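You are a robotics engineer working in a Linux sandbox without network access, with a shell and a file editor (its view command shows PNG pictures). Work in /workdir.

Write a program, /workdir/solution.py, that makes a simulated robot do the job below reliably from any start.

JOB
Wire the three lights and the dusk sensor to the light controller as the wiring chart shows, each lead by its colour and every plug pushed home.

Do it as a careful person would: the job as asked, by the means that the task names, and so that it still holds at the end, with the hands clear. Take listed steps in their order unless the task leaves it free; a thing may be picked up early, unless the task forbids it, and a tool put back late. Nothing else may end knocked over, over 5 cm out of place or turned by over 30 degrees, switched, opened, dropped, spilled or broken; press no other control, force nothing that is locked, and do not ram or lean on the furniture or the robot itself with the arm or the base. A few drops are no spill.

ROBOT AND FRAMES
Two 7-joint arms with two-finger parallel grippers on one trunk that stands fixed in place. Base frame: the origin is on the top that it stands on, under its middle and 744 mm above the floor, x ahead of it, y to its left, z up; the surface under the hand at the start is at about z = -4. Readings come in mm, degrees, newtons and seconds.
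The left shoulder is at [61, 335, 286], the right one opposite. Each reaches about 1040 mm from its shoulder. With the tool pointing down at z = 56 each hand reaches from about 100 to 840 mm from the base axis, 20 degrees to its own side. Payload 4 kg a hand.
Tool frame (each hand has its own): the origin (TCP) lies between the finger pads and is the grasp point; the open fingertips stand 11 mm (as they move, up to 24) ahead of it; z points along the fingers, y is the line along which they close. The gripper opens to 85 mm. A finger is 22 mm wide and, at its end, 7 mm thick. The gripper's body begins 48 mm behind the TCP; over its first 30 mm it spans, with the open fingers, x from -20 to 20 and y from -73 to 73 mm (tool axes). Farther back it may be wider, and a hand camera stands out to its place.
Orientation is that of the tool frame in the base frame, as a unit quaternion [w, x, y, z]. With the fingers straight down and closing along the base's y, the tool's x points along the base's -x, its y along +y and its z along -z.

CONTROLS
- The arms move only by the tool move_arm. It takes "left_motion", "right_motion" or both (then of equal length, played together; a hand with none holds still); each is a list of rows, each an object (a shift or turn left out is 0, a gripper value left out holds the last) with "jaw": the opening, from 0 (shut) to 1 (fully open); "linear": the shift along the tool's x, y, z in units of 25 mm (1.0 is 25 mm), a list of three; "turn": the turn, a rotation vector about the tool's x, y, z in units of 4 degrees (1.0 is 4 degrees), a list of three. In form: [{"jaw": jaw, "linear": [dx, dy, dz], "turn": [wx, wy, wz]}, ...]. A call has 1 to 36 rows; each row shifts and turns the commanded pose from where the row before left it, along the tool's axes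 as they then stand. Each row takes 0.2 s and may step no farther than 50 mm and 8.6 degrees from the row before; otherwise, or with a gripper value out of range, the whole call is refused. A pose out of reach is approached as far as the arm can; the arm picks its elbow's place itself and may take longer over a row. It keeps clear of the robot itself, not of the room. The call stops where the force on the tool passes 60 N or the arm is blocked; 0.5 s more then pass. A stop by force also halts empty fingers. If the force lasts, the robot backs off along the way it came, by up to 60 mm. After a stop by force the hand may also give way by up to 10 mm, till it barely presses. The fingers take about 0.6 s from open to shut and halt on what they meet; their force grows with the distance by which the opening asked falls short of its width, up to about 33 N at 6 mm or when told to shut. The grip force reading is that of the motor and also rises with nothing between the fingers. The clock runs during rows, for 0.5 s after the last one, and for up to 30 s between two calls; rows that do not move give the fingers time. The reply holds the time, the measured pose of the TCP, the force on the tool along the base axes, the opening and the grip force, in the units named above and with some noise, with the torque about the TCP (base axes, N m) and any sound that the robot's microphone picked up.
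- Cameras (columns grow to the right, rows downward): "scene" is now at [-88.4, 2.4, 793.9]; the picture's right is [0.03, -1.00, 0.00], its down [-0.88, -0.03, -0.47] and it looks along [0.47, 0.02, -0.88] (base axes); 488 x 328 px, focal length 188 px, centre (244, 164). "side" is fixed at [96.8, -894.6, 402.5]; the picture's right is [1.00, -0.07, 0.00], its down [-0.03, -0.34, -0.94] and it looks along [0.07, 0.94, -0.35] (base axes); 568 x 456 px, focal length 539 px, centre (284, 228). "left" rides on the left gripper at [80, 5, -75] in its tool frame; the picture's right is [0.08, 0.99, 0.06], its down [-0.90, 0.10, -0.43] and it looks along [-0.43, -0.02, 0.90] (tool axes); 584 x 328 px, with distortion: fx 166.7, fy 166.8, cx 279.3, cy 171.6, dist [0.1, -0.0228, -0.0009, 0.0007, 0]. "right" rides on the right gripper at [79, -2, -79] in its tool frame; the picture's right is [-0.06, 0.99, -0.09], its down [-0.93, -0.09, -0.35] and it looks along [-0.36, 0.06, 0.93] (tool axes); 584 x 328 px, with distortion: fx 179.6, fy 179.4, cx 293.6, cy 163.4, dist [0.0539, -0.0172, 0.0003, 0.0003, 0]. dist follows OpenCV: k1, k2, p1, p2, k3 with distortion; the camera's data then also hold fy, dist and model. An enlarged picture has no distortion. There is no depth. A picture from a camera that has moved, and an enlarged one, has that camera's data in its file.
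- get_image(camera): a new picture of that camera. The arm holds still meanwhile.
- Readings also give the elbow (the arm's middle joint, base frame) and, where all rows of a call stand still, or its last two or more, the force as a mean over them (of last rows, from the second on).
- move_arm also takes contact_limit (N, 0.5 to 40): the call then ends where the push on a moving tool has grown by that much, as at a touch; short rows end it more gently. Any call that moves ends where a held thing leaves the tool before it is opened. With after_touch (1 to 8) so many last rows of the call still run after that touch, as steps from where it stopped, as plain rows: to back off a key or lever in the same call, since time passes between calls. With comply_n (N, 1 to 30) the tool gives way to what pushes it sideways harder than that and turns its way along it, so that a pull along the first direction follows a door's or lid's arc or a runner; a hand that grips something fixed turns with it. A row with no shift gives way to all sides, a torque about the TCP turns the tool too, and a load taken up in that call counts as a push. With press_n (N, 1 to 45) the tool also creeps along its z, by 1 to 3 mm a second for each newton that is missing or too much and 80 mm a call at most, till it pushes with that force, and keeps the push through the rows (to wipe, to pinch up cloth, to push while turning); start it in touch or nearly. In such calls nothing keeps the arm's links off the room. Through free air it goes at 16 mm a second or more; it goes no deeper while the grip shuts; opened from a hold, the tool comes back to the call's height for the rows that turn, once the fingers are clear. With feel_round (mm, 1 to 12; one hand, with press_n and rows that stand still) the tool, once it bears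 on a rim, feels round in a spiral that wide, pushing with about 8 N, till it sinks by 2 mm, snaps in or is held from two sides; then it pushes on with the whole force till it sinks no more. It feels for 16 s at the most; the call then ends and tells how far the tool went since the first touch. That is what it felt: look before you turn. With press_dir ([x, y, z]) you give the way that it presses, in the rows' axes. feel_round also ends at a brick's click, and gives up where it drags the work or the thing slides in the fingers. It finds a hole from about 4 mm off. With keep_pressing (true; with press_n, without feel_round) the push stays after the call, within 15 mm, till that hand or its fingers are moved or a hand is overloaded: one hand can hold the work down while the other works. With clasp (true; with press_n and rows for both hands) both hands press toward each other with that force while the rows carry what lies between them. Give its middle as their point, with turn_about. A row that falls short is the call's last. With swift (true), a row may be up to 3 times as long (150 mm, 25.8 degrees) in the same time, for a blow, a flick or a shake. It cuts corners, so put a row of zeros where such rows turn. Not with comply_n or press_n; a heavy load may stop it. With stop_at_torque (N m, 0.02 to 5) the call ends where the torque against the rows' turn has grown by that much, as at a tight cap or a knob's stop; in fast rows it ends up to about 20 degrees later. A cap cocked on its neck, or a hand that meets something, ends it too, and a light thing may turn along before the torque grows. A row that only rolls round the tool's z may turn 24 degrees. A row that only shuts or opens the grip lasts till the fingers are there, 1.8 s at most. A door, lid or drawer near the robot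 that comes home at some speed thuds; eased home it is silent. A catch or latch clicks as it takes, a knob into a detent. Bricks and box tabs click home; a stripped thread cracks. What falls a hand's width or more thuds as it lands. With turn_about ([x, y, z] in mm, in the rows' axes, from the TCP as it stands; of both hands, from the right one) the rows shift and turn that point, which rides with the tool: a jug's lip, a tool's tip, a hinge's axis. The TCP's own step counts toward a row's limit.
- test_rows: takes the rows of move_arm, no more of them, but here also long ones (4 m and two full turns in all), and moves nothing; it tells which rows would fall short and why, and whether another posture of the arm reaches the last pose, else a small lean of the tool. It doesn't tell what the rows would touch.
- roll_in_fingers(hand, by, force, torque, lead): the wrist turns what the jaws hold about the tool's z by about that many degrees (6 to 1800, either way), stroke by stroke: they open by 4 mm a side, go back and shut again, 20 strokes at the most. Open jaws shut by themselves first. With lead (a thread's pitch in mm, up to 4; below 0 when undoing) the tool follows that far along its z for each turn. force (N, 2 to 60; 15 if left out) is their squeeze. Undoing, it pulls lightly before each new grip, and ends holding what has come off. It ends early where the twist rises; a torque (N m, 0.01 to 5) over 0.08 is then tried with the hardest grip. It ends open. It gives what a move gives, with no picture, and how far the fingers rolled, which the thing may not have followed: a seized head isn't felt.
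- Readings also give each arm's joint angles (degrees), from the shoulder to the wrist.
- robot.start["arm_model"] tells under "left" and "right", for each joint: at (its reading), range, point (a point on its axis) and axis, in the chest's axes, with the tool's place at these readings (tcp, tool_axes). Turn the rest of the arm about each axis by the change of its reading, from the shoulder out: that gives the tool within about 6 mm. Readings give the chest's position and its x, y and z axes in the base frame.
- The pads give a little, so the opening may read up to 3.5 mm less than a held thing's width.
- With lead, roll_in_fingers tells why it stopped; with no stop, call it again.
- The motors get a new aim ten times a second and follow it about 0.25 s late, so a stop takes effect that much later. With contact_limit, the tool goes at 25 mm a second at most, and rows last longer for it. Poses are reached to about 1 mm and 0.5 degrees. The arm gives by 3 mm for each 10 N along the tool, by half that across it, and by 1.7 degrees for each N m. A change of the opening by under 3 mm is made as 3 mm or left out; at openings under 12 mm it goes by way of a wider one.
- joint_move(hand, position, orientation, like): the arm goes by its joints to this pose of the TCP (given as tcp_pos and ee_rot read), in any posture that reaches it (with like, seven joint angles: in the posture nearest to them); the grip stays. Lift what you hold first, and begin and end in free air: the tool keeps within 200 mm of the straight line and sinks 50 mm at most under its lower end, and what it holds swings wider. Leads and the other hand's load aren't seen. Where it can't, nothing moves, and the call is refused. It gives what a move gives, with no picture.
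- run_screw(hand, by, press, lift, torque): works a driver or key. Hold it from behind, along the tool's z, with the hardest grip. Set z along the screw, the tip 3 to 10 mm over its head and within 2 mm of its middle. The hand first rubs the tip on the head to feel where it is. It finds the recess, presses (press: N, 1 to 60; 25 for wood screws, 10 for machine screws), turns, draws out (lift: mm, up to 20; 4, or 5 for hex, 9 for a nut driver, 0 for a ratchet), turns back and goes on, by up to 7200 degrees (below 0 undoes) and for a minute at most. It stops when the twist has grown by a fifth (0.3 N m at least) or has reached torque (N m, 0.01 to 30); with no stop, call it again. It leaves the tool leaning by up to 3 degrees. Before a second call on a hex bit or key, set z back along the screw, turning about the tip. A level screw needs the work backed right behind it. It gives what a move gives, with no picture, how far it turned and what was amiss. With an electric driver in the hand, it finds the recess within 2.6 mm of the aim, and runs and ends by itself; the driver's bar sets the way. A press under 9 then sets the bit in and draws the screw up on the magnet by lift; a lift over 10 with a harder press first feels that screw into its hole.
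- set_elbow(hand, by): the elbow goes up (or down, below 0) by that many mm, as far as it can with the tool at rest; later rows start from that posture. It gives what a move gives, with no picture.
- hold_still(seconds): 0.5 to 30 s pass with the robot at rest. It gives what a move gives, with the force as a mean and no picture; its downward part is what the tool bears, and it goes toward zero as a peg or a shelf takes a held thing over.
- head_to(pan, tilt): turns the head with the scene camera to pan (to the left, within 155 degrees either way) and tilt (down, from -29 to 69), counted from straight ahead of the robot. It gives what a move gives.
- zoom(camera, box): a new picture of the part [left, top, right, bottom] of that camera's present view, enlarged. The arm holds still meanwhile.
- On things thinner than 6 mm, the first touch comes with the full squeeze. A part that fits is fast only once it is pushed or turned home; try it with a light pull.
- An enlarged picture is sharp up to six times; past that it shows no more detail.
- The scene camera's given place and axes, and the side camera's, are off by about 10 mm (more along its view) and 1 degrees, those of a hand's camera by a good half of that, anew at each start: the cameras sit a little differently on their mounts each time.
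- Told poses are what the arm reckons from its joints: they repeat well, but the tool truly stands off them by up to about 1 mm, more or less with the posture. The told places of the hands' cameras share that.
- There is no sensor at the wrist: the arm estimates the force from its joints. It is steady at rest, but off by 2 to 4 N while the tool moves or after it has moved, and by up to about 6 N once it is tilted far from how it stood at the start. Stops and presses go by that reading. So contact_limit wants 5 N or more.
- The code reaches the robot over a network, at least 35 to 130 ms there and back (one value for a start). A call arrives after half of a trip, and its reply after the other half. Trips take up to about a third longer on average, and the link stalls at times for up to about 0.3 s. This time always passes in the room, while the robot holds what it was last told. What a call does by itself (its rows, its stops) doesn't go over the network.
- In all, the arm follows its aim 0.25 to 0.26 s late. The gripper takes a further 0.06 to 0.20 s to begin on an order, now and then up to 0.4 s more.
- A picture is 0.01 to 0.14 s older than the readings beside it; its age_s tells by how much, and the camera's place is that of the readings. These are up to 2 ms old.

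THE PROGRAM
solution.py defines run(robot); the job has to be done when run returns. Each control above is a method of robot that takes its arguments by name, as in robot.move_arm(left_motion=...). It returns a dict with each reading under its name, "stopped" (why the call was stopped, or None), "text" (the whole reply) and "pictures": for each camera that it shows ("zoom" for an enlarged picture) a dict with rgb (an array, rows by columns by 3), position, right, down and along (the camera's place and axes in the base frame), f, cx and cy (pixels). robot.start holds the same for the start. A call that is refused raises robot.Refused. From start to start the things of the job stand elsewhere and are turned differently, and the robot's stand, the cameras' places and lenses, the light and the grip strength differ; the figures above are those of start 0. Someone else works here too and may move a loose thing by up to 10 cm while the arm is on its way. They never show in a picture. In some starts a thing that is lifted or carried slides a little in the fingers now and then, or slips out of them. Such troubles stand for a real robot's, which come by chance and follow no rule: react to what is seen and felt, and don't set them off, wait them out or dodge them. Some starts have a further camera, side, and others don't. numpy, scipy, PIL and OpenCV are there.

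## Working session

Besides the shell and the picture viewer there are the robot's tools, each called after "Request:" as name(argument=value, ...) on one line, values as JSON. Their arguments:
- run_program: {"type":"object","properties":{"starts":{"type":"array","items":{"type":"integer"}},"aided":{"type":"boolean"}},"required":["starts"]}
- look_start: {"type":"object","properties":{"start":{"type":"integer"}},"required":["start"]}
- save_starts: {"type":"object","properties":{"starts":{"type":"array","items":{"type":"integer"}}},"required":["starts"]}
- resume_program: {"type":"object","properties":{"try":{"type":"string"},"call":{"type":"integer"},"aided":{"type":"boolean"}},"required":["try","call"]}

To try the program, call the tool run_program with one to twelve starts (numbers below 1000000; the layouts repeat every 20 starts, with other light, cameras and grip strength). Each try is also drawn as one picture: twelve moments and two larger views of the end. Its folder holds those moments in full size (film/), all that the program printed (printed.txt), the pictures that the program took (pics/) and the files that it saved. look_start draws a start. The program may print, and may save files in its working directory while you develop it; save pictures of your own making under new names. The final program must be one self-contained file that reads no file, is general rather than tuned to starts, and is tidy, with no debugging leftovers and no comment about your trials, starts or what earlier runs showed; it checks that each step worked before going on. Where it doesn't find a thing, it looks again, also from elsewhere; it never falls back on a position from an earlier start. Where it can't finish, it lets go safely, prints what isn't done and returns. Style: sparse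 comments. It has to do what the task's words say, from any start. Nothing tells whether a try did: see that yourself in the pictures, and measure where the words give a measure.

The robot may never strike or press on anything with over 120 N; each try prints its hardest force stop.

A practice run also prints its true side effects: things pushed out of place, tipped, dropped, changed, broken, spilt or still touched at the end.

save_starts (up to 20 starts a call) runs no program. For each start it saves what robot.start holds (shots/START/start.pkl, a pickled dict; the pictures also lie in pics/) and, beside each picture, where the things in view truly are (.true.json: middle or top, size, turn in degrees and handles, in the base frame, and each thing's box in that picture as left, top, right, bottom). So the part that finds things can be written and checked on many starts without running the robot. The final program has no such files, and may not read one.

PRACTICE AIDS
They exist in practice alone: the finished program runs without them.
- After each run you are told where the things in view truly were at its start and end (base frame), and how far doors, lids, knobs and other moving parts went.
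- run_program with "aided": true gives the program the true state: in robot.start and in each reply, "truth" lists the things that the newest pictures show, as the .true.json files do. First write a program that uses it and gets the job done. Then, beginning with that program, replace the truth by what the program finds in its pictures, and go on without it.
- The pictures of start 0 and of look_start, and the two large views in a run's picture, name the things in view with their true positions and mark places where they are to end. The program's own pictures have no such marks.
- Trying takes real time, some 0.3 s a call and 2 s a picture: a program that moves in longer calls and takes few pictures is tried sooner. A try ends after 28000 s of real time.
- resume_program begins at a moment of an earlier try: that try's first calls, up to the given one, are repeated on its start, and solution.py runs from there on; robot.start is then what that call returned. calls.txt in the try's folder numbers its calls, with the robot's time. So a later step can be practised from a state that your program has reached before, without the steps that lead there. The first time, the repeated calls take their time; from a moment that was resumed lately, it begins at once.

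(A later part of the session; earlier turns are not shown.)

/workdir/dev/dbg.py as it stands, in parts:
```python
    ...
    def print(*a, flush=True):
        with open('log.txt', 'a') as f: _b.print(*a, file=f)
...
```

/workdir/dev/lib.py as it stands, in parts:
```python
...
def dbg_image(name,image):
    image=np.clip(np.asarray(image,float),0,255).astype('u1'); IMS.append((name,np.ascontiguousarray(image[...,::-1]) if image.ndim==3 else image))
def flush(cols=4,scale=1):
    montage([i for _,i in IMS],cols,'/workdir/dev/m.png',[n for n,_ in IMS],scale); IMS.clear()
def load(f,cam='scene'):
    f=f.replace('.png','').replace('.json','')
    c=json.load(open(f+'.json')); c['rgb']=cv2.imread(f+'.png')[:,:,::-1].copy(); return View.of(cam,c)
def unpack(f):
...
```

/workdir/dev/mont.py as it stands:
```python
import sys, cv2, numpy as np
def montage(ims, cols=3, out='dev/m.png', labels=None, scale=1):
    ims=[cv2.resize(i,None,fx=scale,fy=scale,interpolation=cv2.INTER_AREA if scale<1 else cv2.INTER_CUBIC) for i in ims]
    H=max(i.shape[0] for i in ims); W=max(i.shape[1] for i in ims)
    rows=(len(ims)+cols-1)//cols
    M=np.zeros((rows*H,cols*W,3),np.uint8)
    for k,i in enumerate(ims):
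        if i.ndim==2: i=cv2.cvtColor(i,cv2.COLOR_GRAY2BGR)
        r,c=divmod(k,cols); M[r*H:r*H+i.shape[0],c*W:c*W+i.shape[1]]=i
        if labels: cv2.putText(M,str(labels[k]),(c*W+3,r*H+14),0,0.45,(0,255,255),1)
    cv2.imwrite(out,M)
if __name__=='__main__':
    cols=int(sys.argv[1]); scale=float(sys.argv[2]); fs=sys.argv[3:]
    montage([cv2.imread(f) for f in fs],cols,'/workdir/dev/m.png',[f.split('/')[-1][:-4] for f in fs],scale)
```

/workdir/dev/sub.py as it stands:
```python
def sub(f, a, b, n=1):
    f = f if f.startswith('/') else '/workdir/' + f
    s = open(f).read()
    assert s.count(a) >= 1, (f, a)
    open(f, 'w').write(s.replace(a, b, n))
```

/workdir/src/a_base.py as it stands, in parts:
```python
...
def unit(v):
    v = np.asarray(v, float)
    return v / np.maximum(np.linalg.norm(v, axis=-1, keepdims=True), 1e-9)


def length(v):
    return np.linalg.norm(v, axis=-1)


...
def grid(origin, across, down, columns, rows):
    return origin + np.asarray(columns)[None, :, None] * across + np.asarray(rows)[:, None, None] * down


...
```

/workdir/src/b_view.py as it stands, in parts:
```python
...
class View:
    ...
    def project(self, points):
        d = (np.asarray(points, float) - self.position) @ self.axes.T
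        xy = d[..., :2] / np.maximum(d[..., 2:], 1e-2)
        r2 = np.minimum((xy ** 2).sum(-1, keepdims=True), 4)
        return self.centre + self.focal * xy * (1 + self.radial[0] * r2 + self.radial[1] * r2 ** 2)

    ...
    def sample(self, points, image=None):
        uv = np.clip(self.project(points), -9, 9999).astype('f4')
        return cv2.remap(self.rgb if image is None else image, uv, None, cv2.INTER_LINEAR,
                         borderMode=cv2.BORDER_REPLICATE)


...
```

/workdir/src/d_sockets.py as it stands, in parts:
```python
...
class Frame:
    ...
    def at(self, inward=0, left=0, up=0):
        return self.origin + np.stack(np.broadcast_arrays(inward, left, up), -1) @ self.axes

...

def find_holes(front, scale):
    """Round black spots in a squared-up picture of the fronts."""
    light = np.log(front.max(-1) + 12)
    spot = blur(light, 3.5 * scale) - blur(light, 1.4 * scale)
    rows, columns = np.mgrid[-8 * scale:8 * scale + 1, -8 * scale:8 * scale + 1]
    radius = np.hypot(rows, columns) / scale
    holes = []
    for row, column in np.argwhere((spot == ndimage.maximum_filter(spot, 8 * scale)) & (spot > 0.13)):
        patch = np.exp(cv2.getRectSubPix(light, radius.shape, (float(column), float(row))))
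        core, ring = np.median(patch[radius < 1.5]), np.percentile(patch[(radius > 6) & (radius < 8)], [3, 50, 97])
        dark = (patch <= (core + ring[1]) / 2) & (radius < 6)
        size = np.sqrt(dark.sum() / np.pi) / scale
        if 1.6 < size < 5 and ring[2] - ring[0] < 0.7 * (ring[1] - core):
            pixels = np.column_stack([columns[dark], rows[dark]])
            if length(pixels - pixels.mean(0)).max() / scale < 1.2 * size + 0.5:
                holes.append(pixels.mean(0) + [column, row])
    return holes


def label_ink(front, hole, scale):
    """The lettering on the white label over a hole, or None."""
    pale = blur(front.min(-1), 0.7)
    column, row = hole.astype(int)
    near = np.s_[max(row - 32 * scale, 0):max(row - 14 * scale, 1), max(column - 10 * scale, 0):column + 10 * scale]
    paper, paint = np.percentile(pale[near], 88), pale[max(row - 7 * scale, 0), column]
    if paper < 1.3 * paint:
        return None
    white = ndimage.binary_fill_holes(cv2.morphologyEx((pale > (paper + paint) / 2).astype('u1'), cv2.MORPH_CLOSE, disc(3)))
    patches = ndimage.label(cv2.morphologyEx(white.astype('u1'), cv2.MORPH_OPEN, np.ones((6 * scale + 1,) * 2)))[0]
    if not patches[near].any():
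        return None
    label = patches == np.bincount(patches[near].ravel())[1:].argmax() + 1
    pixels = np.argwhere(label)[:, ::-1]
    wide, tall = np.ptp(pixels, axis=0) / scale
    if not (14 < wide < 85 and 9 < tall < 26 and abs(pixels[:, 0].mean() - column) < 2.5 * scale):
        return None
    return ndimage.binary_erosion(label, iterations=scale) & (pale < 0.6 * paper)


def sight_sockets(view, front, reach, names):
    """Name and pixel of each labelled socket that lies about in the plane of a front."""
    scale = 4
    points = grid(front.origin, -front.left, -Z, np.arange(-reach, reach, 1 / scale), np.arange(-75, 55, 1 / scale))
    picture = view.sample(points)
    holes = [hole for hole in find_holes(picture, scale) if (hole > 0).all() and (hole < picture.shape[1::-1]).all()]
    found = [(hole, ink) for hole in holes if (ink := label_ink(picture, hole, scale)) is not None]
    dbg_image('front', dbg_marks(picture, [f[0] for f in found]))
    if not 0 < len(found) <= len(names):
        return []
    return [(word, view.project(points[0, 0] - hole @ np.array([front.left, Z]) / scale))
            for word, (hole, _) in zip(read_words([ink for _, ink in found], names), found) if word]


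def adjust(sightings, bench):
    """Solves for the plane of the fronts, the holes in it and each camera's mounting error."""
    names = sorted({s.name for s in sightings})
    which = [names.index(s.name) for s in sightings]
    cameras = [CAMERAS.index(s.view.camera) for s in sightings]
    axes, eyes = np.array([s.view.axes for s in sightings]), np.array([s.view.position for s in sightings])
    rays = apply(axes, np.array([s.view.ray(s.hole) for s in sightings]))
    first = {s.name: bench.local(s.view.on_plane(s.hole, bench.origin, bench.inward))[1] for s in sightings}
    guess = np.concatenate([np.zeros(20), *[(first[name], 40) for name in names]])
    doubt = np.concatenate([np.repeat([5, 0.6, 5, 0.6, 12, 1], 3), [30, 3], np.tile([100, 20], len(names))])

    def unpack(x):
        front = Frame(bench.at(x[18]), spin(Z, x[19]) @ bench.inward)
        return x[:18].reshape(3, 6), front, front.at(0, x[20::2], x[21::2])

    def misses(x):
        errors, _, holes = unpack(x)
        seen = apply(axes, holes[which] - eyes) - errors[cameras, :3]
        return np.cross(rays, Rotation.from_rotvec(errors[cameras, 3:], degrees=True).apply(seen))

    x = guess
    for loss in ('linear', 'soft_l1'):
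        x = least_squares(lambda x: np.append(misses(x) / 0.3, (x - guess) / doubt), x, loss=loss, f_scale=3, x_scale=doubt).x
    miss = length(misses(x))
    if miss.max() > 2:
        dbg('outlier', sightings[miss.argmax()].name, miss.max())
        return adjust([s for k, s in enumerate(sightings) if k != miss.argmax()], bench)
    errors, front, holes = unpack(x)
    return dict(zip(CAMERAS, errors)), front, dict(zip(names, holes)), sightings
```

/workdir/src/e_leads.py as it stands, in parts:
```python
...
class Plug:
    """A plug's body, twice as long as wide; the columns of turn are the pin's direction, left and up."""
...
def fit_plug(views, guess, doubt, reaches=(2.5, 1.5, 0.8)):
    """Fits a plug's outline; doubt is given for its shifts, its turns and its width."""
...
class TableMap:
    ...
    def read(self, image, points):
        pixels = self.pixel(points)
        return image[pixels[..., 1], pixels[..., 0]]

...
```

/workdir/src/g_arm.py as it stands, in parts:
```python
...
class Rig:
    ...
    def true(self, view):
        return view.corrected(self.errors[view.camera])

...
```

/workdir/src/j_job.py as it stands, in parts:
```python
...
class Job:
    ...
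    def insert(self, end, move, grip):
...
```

View /workdir/dev/m.png

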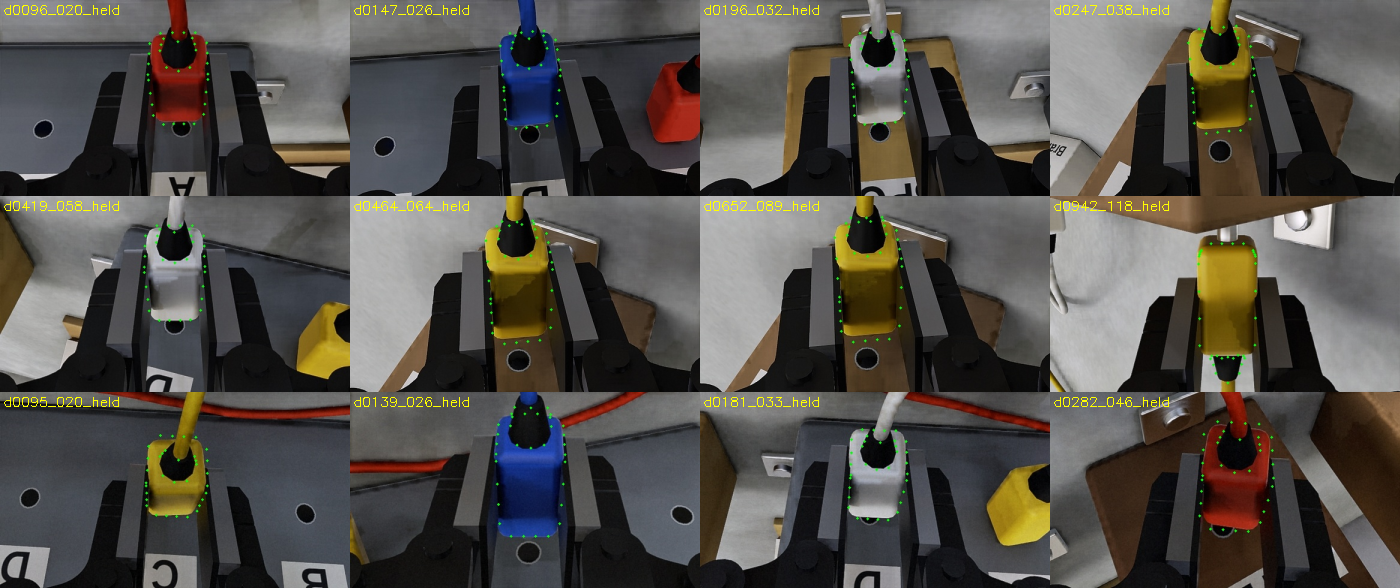

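```bash
cd /workdir && cat > /tmp/e1.py <<'EOF'
import sys; sys.path.insert(0,'/workdir/dev')
from sub import sub
D='/workdir/src/d_sockets.py'
sub(D,'''def find_holes(front, scale):
    """Round black spots in a squared-up picture of the fronts."""''','''def find_holes(front, scale, rim):
    """Round black spots in a squared-up picture of the fronts, with plain paint beyond the rim."""''')
sub(D,'patch[(radius > 6) & (radius < 8)]','patch[(radius > rim) & (radius < 1.33 * rim)]')
sub(D,'/ 2) & (radius < 6)','/ 2) & (radius < rim)')
sub(D,'find_holes(picture, scale) if','find_holes(picture, scale, 6) if')
sub(D,'''def label_ink(''','''def hole_near(view, socket):
    """The middle of a socket's hole as a close view shows it, or None."""
    scale = 6
    steps = np.arange(-16, 16, 1 / scale)
    points = grid(socket.origin, -socket.left, -Z, steps, steps)
    holes = [points[0, 0] - hole @ np.array([socket.left, Z]) / scale for hole in find_holes(view.sample(points), scale, 4)]
    return next((hole for hole in holes if length(hole - socket.origin) < 4), None)


def label_ink(''')
sub(D,'''    guess = np.concatenate([np.zeros(20), *[(first[name], 40) for name in names]])
    doubt = np.concatenate([np.repeat([5, 0.6, 5, 0.6, 12, 1], 3), [30, 3], np.tile([100, 20], len(names))])''','''    guess = np.concatenate([np.zeros(20), [40], *[(first[name], 0) for name in names]])
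    doubt = np.concatenate([np.repeat([5, 0.6, 5, 0.6], 3), [12, 12, 25, 1, 1, 1], [30, 3, 20], np.tile([100, 0.3], len(names))])''')
sub(D,'front.at(0, x[20::2], x[21::2])','front.at(0, x[21::2], x[20] + x[22::2])')
EOF
python3 /tmp/e1.py; cat > dev/t12.py <<'EOF'
exec(open('/workdir/dev/lib.py').read())
def draw(view,plug,marks=()):
    im = np.ascontiguousarray(np.clip(view.rgb*1.3, 0, 255).astype('u1'))
    eye = (plug.turn.T @ (view.position - plug.middle) / plug.width)[None]
    for outline in (body_outline, boot_outline):
        pts, _, w = outline(eye)
        for uv in view.project(plug.middle + pts[0][w[0] > 0] * plug.width @ plug.turn.T):
            cv2.circle(im, tuple(np.clip(uv, -99, 9999).round().astype(int).tolist()), 1, (0, 255, 0), -1)
    for p,c in marks:
        if p is not None: cv2.circle(im,tuple(view.project(p).round().astype(int).tolist()),2,c,-1)
    return im[:,190:400]
if sys.argv[0].endswith('t12.py'):
  for run in sys.argv[1:]:
    bench,sockets,*_=unpack(glob.glob(f'runs/{run}/*site.pkl')[0])
    for f in sorted(glob.glob(f'runs/{run}/*held.pkl'))[:9]:
        view,old,guess=unpack(f); guess.width-=0.2
        plug=fit_plug([view],guess,(1.5,1,1.5,1,4,1,0.1),(2.5,1.5,0.8,0.4))
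        name=min(sockets,key=lambda n:length(sockets[n].origin-plug.middle)); s=sockets[name]
        h=hole_near(view,s)
        print(f[-18:-9],name,round(plug.score,2),guess.turn.T@(plug.middle-guess.middle),Rotation.from_matrix(guess.turn.T @ plug.turn).as_rotvec(degrees=True),round(plug.width-guess.width,2),'old',guess.turn.T@(old.middle-guess.middle),'hole',None if h is None else guess.turn.T@(h-s.origin))
        dbg_image(f[-18:-13],draw(view,plug,[(s.origin,(255,0,0)),(h,(0,255,0))]))
  flush(9,1)
EOF
python3 dev/t12.py 012_start203 012_start202 012_start220
```

```text
d0096_021 A 0.93 [-0.2  0.2 -1.2] [ 0.  -0.8 -0.1] 0.0 old [-0.6  0.1 -0.8] hole None
d0147_027 B 0.91 [-0.1  0.1 -1. ] [-0.2 -0.8  0.6] -0.0 old [-0.6  0.1 -0.4] hole None
d0196_033 SPOT 0.96 [-0.1  0.2 -1.4] [0.1 0.3 0.1] -0.02 old [-0.5  0.  -0.9] hole None
d0247_039 SENSOR 0.9 [-0.2  0.2 -1.2] [-0.5 -0.7  0.2] 0.02 old [-0.2  0.2 -0.8] hole [-0.  -0.3  1.1]
d0255_041 SENSOR 0.91 [-0.2  0.4 -0.7] [0.1 0.8 0.7] -0.03 old [ 0.   0.1 -0.3] hole None
d0276_043 SENSOR 0.87 [-0.1  0.2 -0.2] [0.2 0.6 0.3] 0.01 old [ 0.1 -0.   0. ] hole None
d0322_049 C 0.88 [-0.5  0.2 -1.1] [ 0.1 -0.9  0.4] -0.03 old [-0.3  0.2 -0.8] hole None
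d0419_059 D 0.91 [ 0.5  0.2 -1.8] [ 0.  -3.5 -0. ] -0.1 old [ 0.6  0.2 -1.8] hole None
d0464_065 SENSOR 0.86 [-0.3  0.2 -0.4] [-0.5 -0.8  0.7] -0.03 old [ 0.3  0.2 -0.4] hole [-0.  -0.7  0.7]
d0095_021 C 0.9 [ 0.7 -0.4 -0.1] [-0.3  0.9 -0.2] -0.06 old [ 0.6 -0.2 -0. ] hole None
d0139_027 B 0.9 [-0.4 -0.5 -1.1] [ 0.1 -3.4  0.4] 0.03 old [-0.6 -0.3 -0.9] hole None
d0181_034 D 0.9 [-0.1 -0.1 -0.1] [ 0.5 -1.9  0.4] -0.01 old [0.2 0.1 0.1] hole None
d0282_047 STEP 0.89 [ 0.   0.5 -0.1] [0.3 1.8 0.1] -0.02 old [0.8 0.3 0.1] hole None
d0326_053 SPOT 0.86 [ 1.4 -0.1 -0.9] [-0.3  1.4  1. ] -0.03 old [ 0.8 -0.2 -1.1] hole None
d0458_071 POST 0.86 [-0.8 -0.5  0.1] [-0.1 -1.4  0.4] 0.03 old [-0.2 -0.3 -0.1] hole None
d0518_081 A 0.92 [-0.1 -0.1 -0.1] [ 0.4 -1.9  0.3] -0.04 old [0.1 0.  0.1] hole None
d0089_022 SPOT 0.88 [ 0.3 -0.2 -0.4] [ 0.1 -2.1 -0.3] 0.01 old [-0.1 -0.2 -0.1] hole None
d0226_039 SENSOR 0.9 [-1.  -0.3 -0.4] [ 0.3  0.  -0.6] -0.04 old [-0.3 -0.1 -0.4] hole [0. 0. 1.]
d0306_050 A 0.96 [ 0.  -0.9  0.6] [ 0.1 -0.6 -0.5] -0.01 old [ 0.  -0.7  0.6] hole None
d0343_056 POST 0.91 [-0.4 -0.5 -0.8] [-0.3  0.5 -0.4] -0.02 old [-0.8 -0.3 -0.4] hole [ 0.  -0.   0.3]
d0385_062 D 0.92 [ 0.2 -0.2 -0.2] [-0.1 -2.8 -0.3] -0.02 old [ 0.6 -0.1 -0.7] hole None
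d0465_073 STEP 0.92 [-0.4 -0.7 -0.9] [ 0.2  0.4 -0.7] -0.04 old [-0.7 -0.3 -0.3] hole None
d0511_080 B 0.98 [ 0.7  0.5 -0.8] [-0.2  0.7 -0.6] -0.03 old [ 0.6  0.3 -1.1] hole None
d0556_086 C 0.91 [-0.1 -0.3 -0.5] [ 0.2 -0.3 -0.6] -0.0 old [-0.1 -0.1 -0.2] hole None
```

View /workdir/dev/m.png

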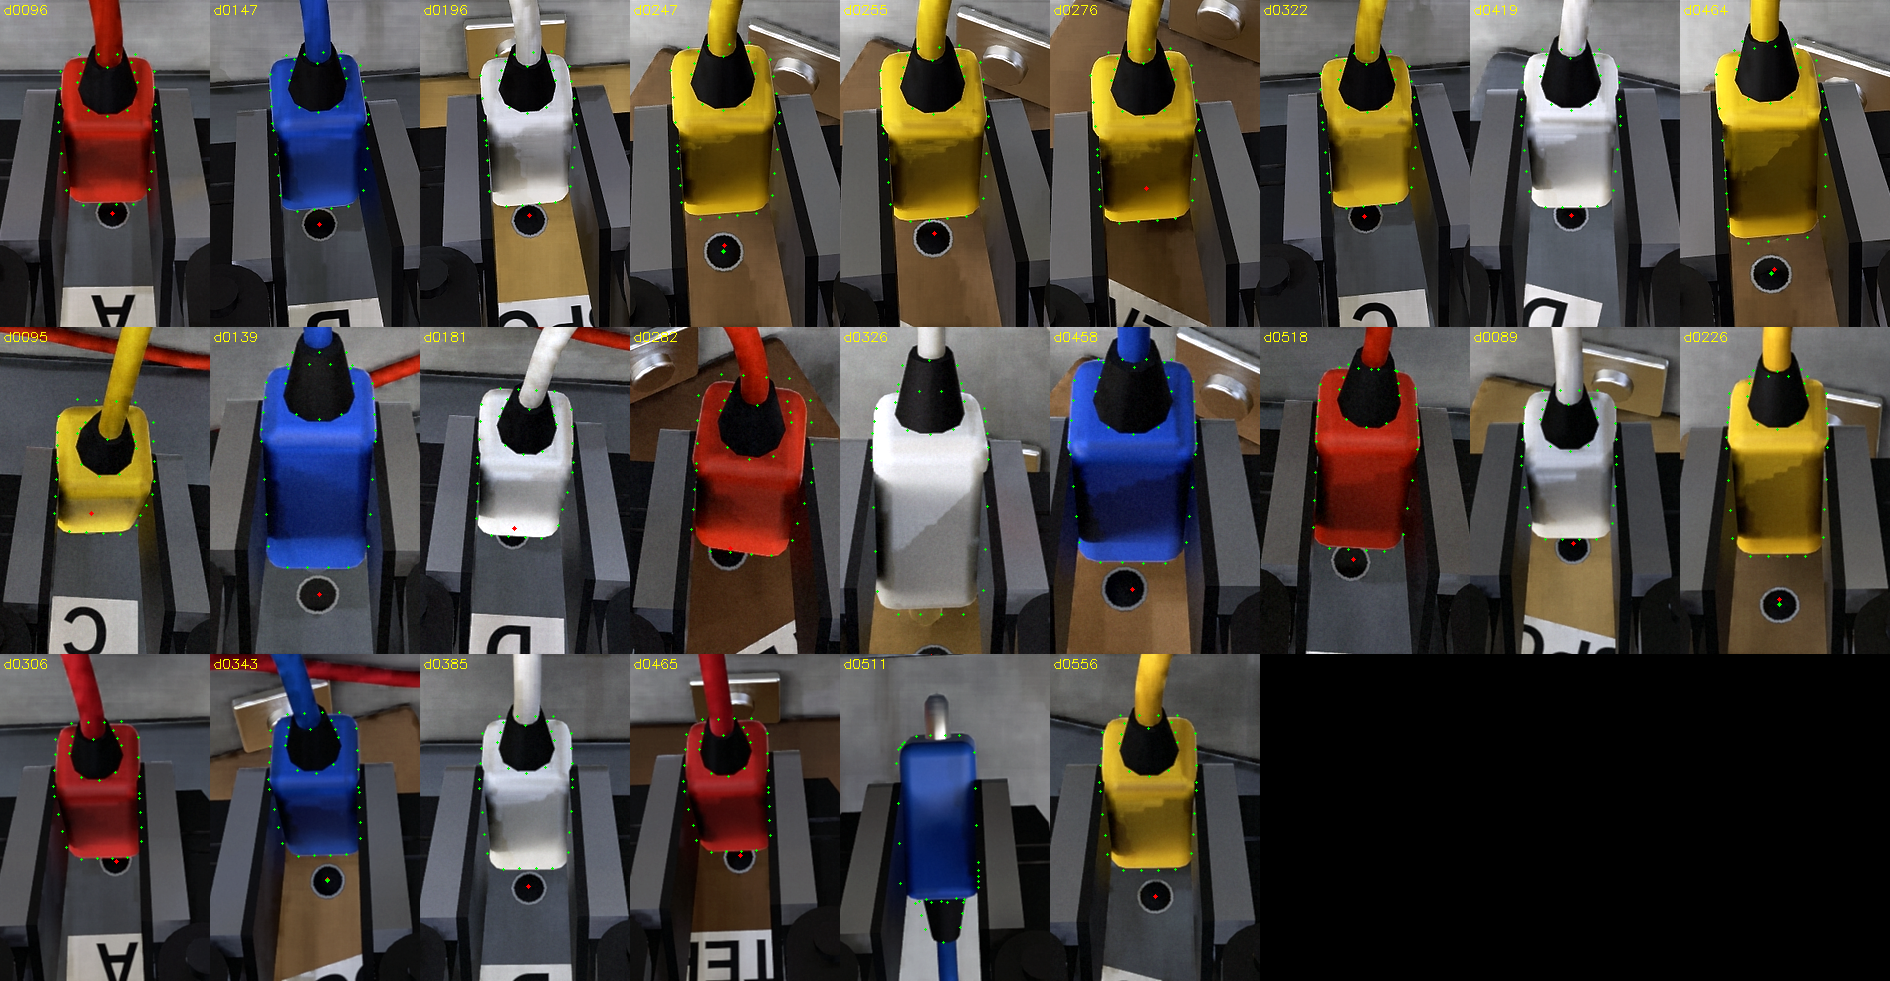

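```bash
cd /workdir && cat > dev/t13.py <<'EOF'
import sys
a=sys.argv[:]; sys.argv[0]='x'
exec(open('/workdir/dev/t12.py').read())
old_like=likeness; FINE=[False]
def likeness(rgb,colour):
    if not FINE[0]: return old_like(rgb,colour)
    return rgb@np.array({'red':(1,-1,0),'yellow':(0,1,-1),'blue':(-1,0,1),'white':(0,0,1),'black':(-.5,0,-.5)}[colour],'f4')/50
oo=outline_scores
def outline_scores(v,c,m,t,w,reach):
    FINE[0]=reach<1; return oo(v,c,m,t,w,reach)
fs=[glob.glob(f'runs/012_start{s}/d{n:04d}*held.pkl')[0] for s,n in [(203,247),(203,464),(203,196),(202,95),(202,282),(202,326),(220,306),(220,465),(220,511)]]
for f in fs:
        view,old,guess=unpack(f); guess.width-=0.2
        plug=fit_plug([view],guess,(1.5,1,1.5,1,4,1,0.1),(2.5,1.5,0.9,0.5,0.3))
        print(f[-18:-9],round(plug.score,2),outline_scores(view,plug.colour,plug.middle[None],plug.turn[None],np.array([plug.width]),0.3).round(2)[0],guess.turn.T@(plug.middle-guess.middle),Rotation.from_matrix(guess.turn.T @ plug.turn).as_rotvec(degrees=True),round(plug.width-guess.width,2),'old',guess.turn.T@(old.middle-guess.middle))
        dbg_image(f[-18:-13],cv2.resize(draw(view,plug),None,fx=1.6,fy=1.6))
flush(5,1)
EOF
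python3 dev/t13.py
```

```text
d0247_039 0.9 0.48 [-0.1  0.1 -1.5] [-0.3 -0.4  0. ] -0.07 old [-0.2  0.2 -0.8]
d0464_065 0.88 0.4 [-0.5  0.2 -1. ] [-0.4  0.4  0.3] 0.0 old [ 0.3  0.2 -0.4]
d0196_033 0.96 0.75 [ 1.1  0.3 -1.9] [-0.1 -0.6  0.1] -0.05 old [-0.5  0.  -0.9]
d0095_021 0.89 0.52 [ 1.6 -0.3 -0.4] [-0.3  0.7  0. ] -0.04 old [ 0.6 -0.2 -0. ]
d0282_047 0.88 0.39 [ 0.5  0.9 -0.5] [0.9 1.8 0.3] -0.06 old [0.8 0.3 0.1]
d0326_053 0.86 0.54 [ 1.6 -0.3 -0.8] [-0.3  0.2  0.9] -0.05 old [ 0.8 -0.2 -1.1]
d0306_050 0.96 0.52 [ 0.6 -1.   0.3] [ 0.2 -0.6 -0.8] -0.03 old [ 0.  -0.7  0.6]
d0465_073 0.92 0.49 [ 0.9 -0.7 -1.4] [-0.3  0.2 -0.4] -0.08 old [-0.7 -0.3 -0.3]
d0511_080 0.97 0.32 [ 0.6  0.1 -1.5] [ 0.1  0.7 -0.1] -0.05 old [ 0.6  0.3 -1.1]
```

View /workdir/dev/m.png

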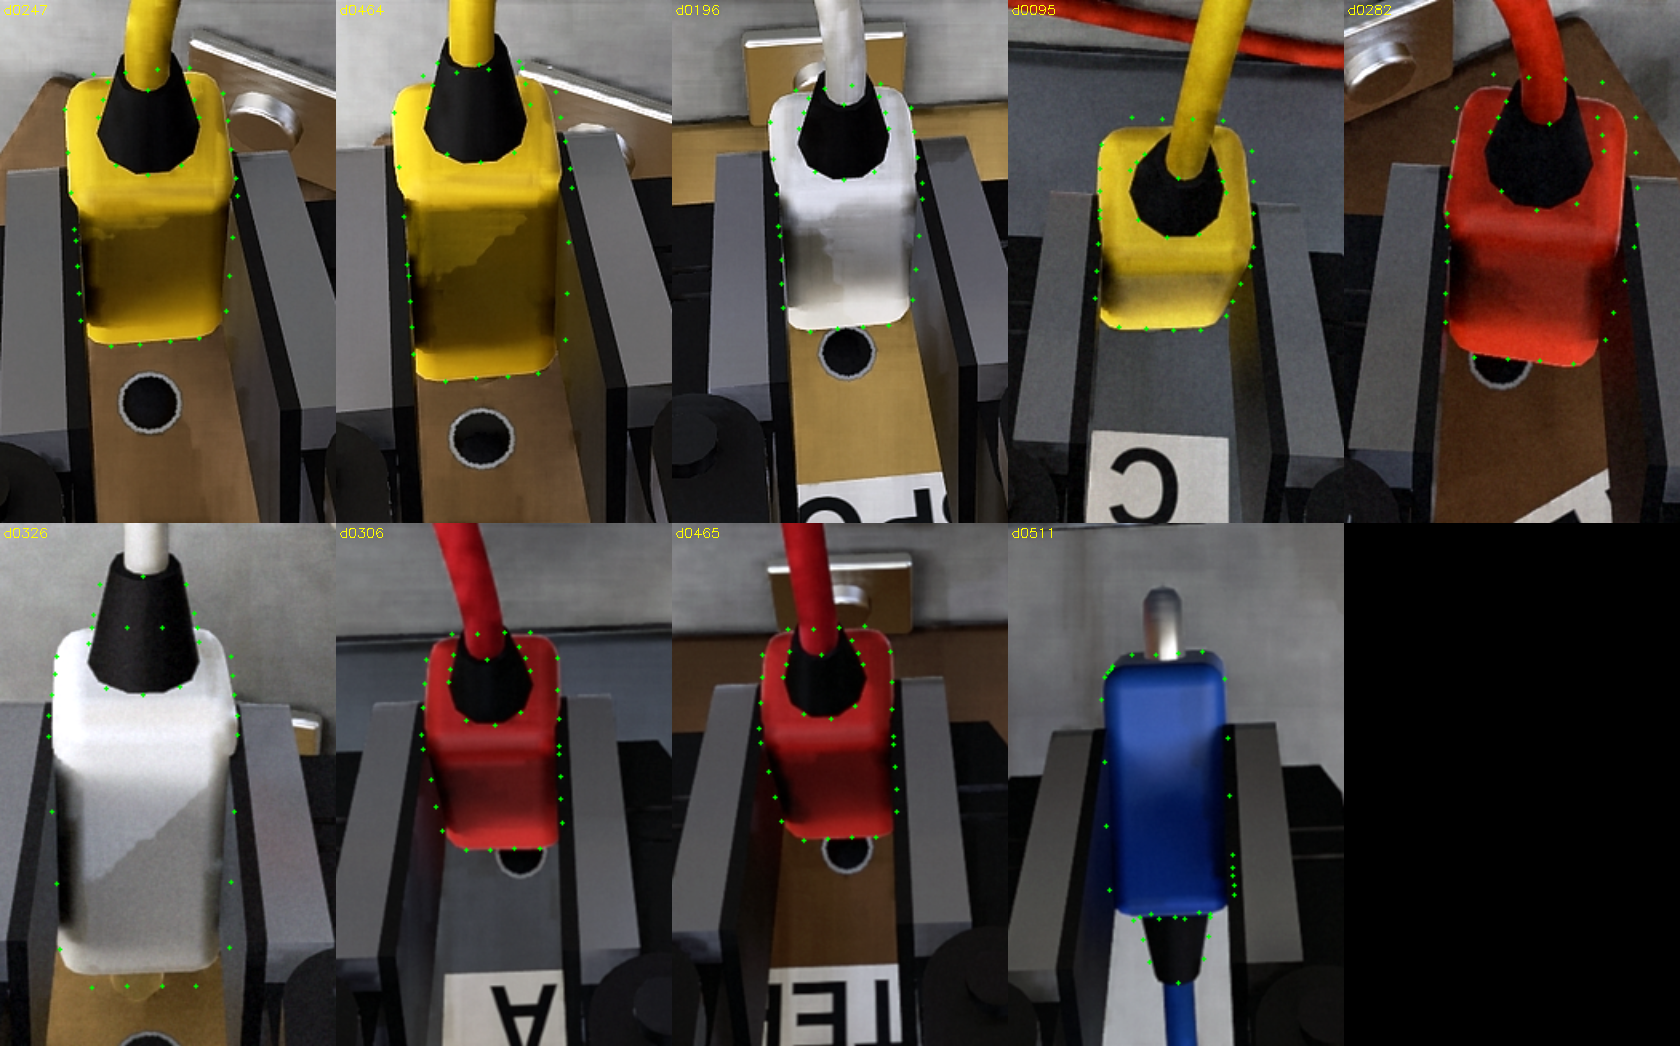

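```bash
cd /workdir && cat > dev/t14.py <<'EOF'
import sys
src=open('/workdir/dev/t13.py').read().split('for f in fs:')[0]
exec(src)
def polish(view,guess,doubt,start,reach=1.2):
    doubt=np.array(doubt)+1e-6; plug=start
    def of(x): x=x*doubt; return Plug(guess.colour,guess.middle+guess.turn@x[:3],guess.turn@Rotation.from_rotvec(x[3:6],degrees=True).as_matrix(),guess.width+x[6])
    x=np.zeros(7)
    for reach in (2,1.5,1,0.7):
        eye=(plug.turn.T@(view.position-plug.middle)/plug.width)[None]
        P,N,W,E=[],[],[],[]
        steps=np.arange(-reach,reach+.01,0.05)
        for outline,shade in [(body_outline,guess.colour),(boot_outline,'black')]:
            p,n,w=[a[0] for a in outline(eye)]; p,n,w=p[w>0],n[w>0],w[w>0]
            line=plug.middle+(p[:,None]*plug.width+steps[:,None]*n[:,None])@plug.turn.T
            FINE[0]=True
            g=-ndimage.gaussian_filter1d(likeness(view.sample(line),shade),3,order=1,mode='nearest')*20
            k=g.argmax(1); P+=[p];N+=[n];W+=[np.tanh(np.maximum(g.max(1),0)/2)]; E+=[line[np.arange(len(p)),k]]
        P,N,W,E=map(np.concatenate,(P,N,W,E))
        uv=view.project(E); nn=unit(view.project(E+N@plug.turn.T)-uv); mm=length(plug.middle-view.position)/view.focal[0]
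        def res(x):
            q=of(x); return np.append(W*((view.project(q.middle+q.width*P@q.turn.T)-uv)*nn).sum(1)*mm/0.15,x)
        x=least_squares(res,x,loss='soft_l1').x; plug=of(x)
    return plug,E,res(x)[:-7]*.15/np.maximum(W,1e-3),W,P
if a[0].endswith('t14.py'):
  for f in fs:
        view,old,guess=unpack(f); guess.width-=0.2
        plug,E,r,W,P=polish(view,guess,(1.5,1,1.5,1,4,1,1),old)
        print(f[-18:-9],guess.turn.T@(plug.middle-guess.middle),Rotation.from_matrix(guess.turn.T @ plug.turn).as_rotvec(degrees=True),round(guess.width,2),round(plug.width-guess.width,2),'old',guess.turn.T@(old.middle-guess.middle),np.median(abs(r)).round(2))
        dbg_image(f[-18:-13],cv2.resize(draw(view,plug,[(e,(255,0,255)) for e,w in zip(E,W) if w>.5]),None,fx=1.6,fy=1.6))
  flush(5,1)
EOF
python3 dev/t14.py; grep -h ' held ' runs/012_start202/log.txt | cut -c1-150 | head -3; grep -h ' held ' runs/012_start220/log.txt | cut -c1-150 | head -3
```

```text
d0247_039 [-0.4 -0.1 -1.3] [-0.6 -1.8 -0.9] 15.7 -0.73 old [-0.2  0.2 -0.8] 0.1
d0464_065 [-0.3 -0.1 -0.8] [-0.4 -2.4  0.3] 15.7 -0.82 old [ 0.3  0.2 -0.4] 0.09
d0196_033 [-0.3  0.1 -1.1] [ 0.2 -1.6 -0.2] 15.7 -0.66 old [-0.5  0.  -0.9] 0.1
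d0095_021 [ 0.3 -0.5  0.2] [-4.6 -0.3 -0.6] 18.1 -1.11 old [ 0.6 -0.2 -0. ] 0.11
d0282_047 [0.2 0.5 0.1] [ 4.2 -1.   1.2] 18.5 -1.53 old [0.8 0.3 0.1] 0.19
d0326_053 [ 0.1 -0.6 -0.2] [-2.7  1.  -0.1] 18.1 -0.68 old [ 0.8 -0.2 -1.1] 0.14
d0306_050 [ 0.3 -1.   0.5] [ 0.6 -2.  -0.9] 15.2 -0.61 old [ 0.  -0.7  0.6] 0.07
d0465_073 [-0.3 -0.8 -0.8] [ 0.2 -1.2 -0.6] 15.2 -0.71 old [-0.7 -0.3 -0.3] 0.12
d0511_080 [ 0.4  0.1 -0.3] [-0.2  6.6  0.2] 15.2 -0.86 old [ 0.6  0.3 -1.1] 0.31
[95 155s]   held yellow score 0.91 fill 0.93 w 18.28 [ 0.6 -0.2 -0. ] [-0.1  1.2  0.4] true (array([-0.1, -0.5, -0.1]), 17.0)
[139 216s]   held blue score 0.91 fill 1.0 w 17.2 [-0.6 -0.3 -0.9] [-0.  -2.3  0.2] true (array([-0.3, -0.4, -0.3]), 17.0)
[181 271s]   held white score 0.97 fill 0.73 w 17.19 [0.2 0.1 0.1] [ 0.  -1.5  0.3] true (array([ 0.4, -0.2,  0.8]), 17.0)
[89 138s]   held white score 0.87 fill 0.67 w 15.38 [-0.1 -0.2 -0.1] [-0.2 -1.5 -0.3] true (array([-1.2, -0.2,  1.7]), 15.0)
[226 354s]   held yellow score 0.86 fill 1.0 w 15.37 [-0.3 -0.1 -0.4] [-0.1  0.7 -0.2] true (array([-1.2, -0.8,  1.8]), 15.0)
[306 463s]   held red score 0.95 fill 1.0 w 15.4 [ 0.  -0.7  0.6] [-0.   0.5 -0.3] true (array([-0.9, -0.3,  1.1]), 15.0)
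```

View /workdir/dev/m.png

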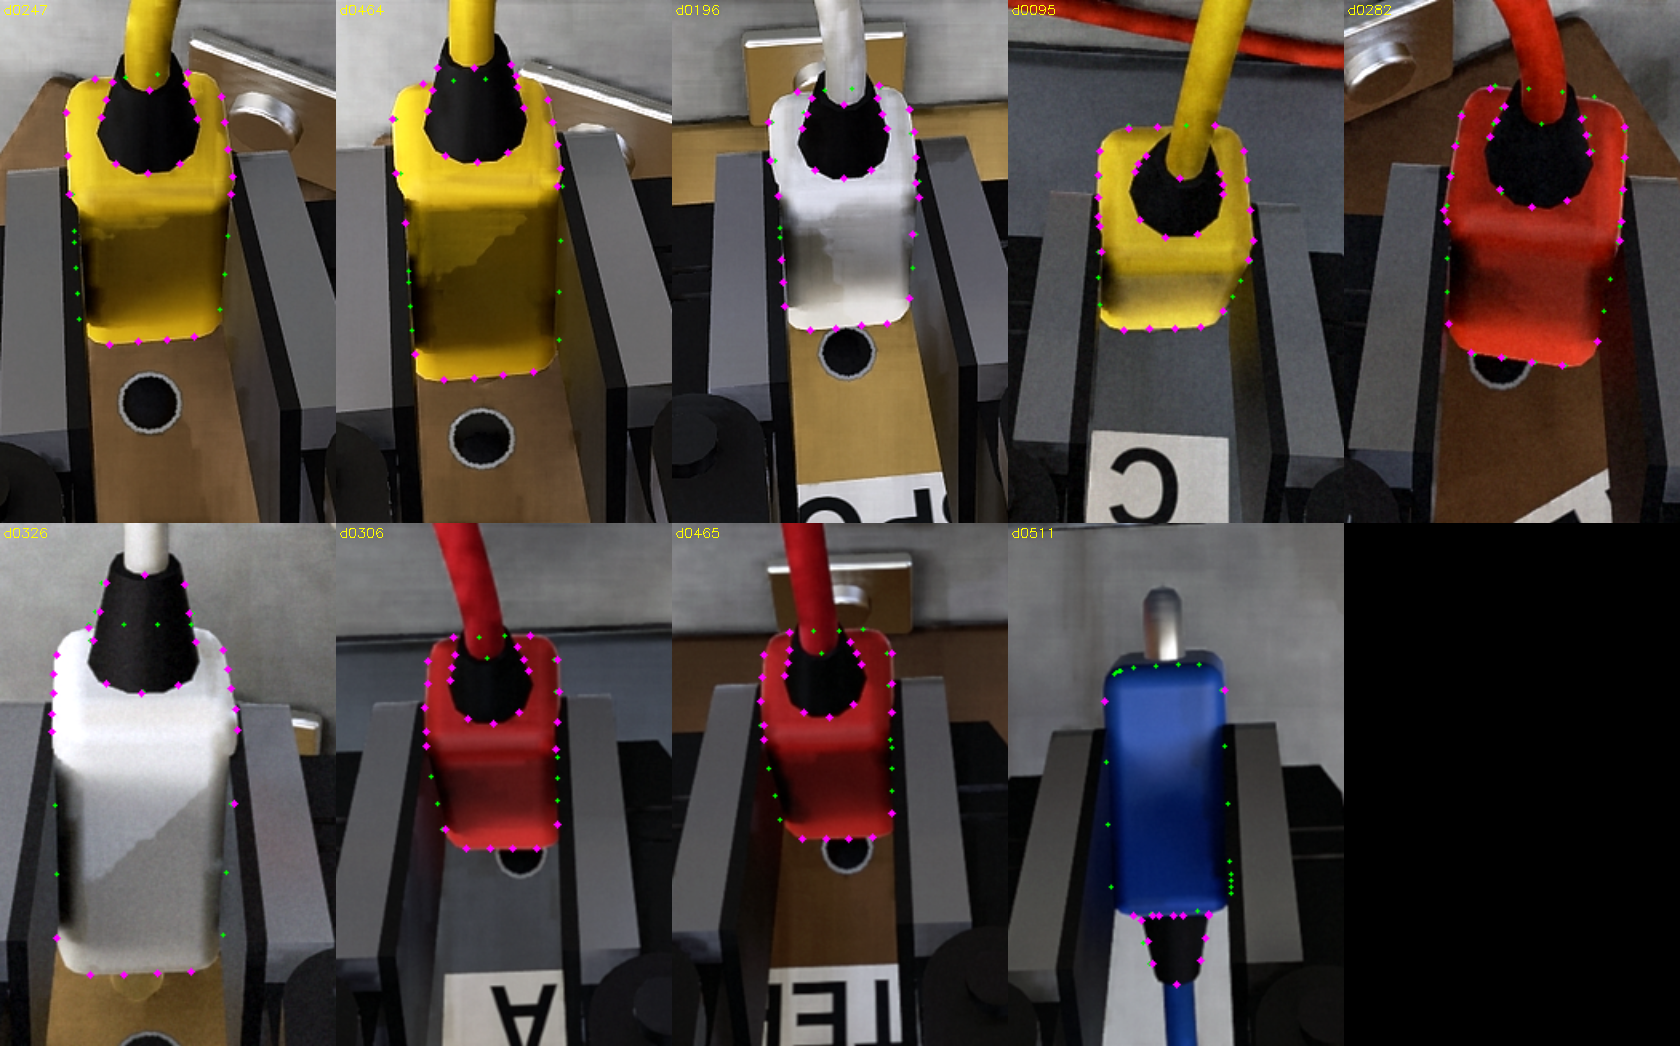

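```bash
cd /workdir && cat > dev/t15.py <<'EOF'
exec(open('/workdir/dev/t14.py').read())
for s in (203,202,220):
    out=[]
    for f in sorted(glob.glob(f'runs/012_start{s}/*hover.pkl'))[:11]:
        view,old,guess=unpack(f)
        plug,E,r,W,P=polish(view,old,(2,2,0.7,3,3,4,1),old)
        out.append(f'{old.colour[0]}{view.camera[0]} {plug.width:.2f}/{old.width:.1f}')
    print(s,'hover',*out)
    out=[]
    for f in sorted(glob.glob(f'runs/012_start{s}/*held.pkl'))[:11]:
        view,old,guess=unpack(f); guess.width-=0.2
        plug,E,r,W,P=polish(view,guess,(1.5,1,1.5,3,4,1,1),old)
        out.append(f'{old.colour[0]}{view.camera[0]} {plug.width:.2f}/{guess.width:.1f}')
    print(s,'held',*out)
EOF
python3 dev/t15.py; python3 - <<'EOF'
import json,glob
for s in (0,2,3): 
    t=[t for f in glob.glob(f'/workdir/shots/{s}/pics/*.true.json') for t in json.load(open(f))['things'] if 'plug' in t['name']][0]; print(t)
EOF
```

```text
203 hover rr 15.15/15.7 bl 14.97/15.6 wl 15.18/15.2 yl 15.07/15.6 yl 15.03/15.6 br 15.10/15.6 wr 15.22/15.6 yl 15.15/15.6 rr 15.07/15.5 br 15.08/15.7 rr 15.10/15.4
203 held rr 14.91/15.7 bl 15.10/15.7 wl 15.05/15.7 yl 14.99/15.7 yl 15.00/15.7 yl 15.03/15.7 yl 14.73/15.7 wr 14.67/15.7 yl 14.88/15.7 yl 14.93/15.7 yl 14.86/15.7
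202 hover yr 16.71/16.7 bl 17.13/17.7 wr 17.15/17.6 rr 16.83/17.2 wl 17.22/17.3 yl 17.17/17.8 rr 18.05/17.7 bl 16.99/16.6 yr 18.61/18.3 rr 16.95/17.3 yr 19.67/18.2
202 held yr 17.00/18.1 bl 16.97/17.0 wr 16.87/17.0 rr 16.97/18.5 wl 17.41/18.1 bl 17.08/17.0 rr 16.89/17.0
220 hover wl 15.07/15.5 yr 14.71/15.2 yl 14.95/15.1 bl 14.75/15.0 rr 14.70/15.2 br 14.80/15.2 wl 14.85/15.2 rr 14.70/15.2 br 15.07/15.3 yl 14.91/15.0
220 held wl 14.85/15.2 yl 14.67/15.2 rr 14.60/15.2 br 14.68/15.2 wl 14.55/15.2 rr 14.49/15.2 br 14.32/15.2 yl 14.57/15.2
{'name': 'red plug', 'centre': [318.0, 359.0, 4.0], 'size': [15.0, 15.0, 49.0], 'yaw': -97.0, 'tilt': 90, 'foot_top_z': [-4.0, 11.0], 'box': [340, 201, 347, 210]}
{'name': 'red plug', 'centre': [334.0, 477.0, 3.0], 'size': [17.0, 17.0, 56.0], 'yaw': -92.0, 'tilt': 90, 'foot_top_z': [-5.0, 12.0], 'box': [224, 374, 241, 407]}
{'name': 'red plug', 'centre': [216.0, 342.0, 6.0], 'size': [16.0, 16.0, 50.0], 'yaw': 140.0, 'tilt': 89, 'foot_top_z': [-3.0, 15.0], 'box': [320, 174, 334, 183]}
```

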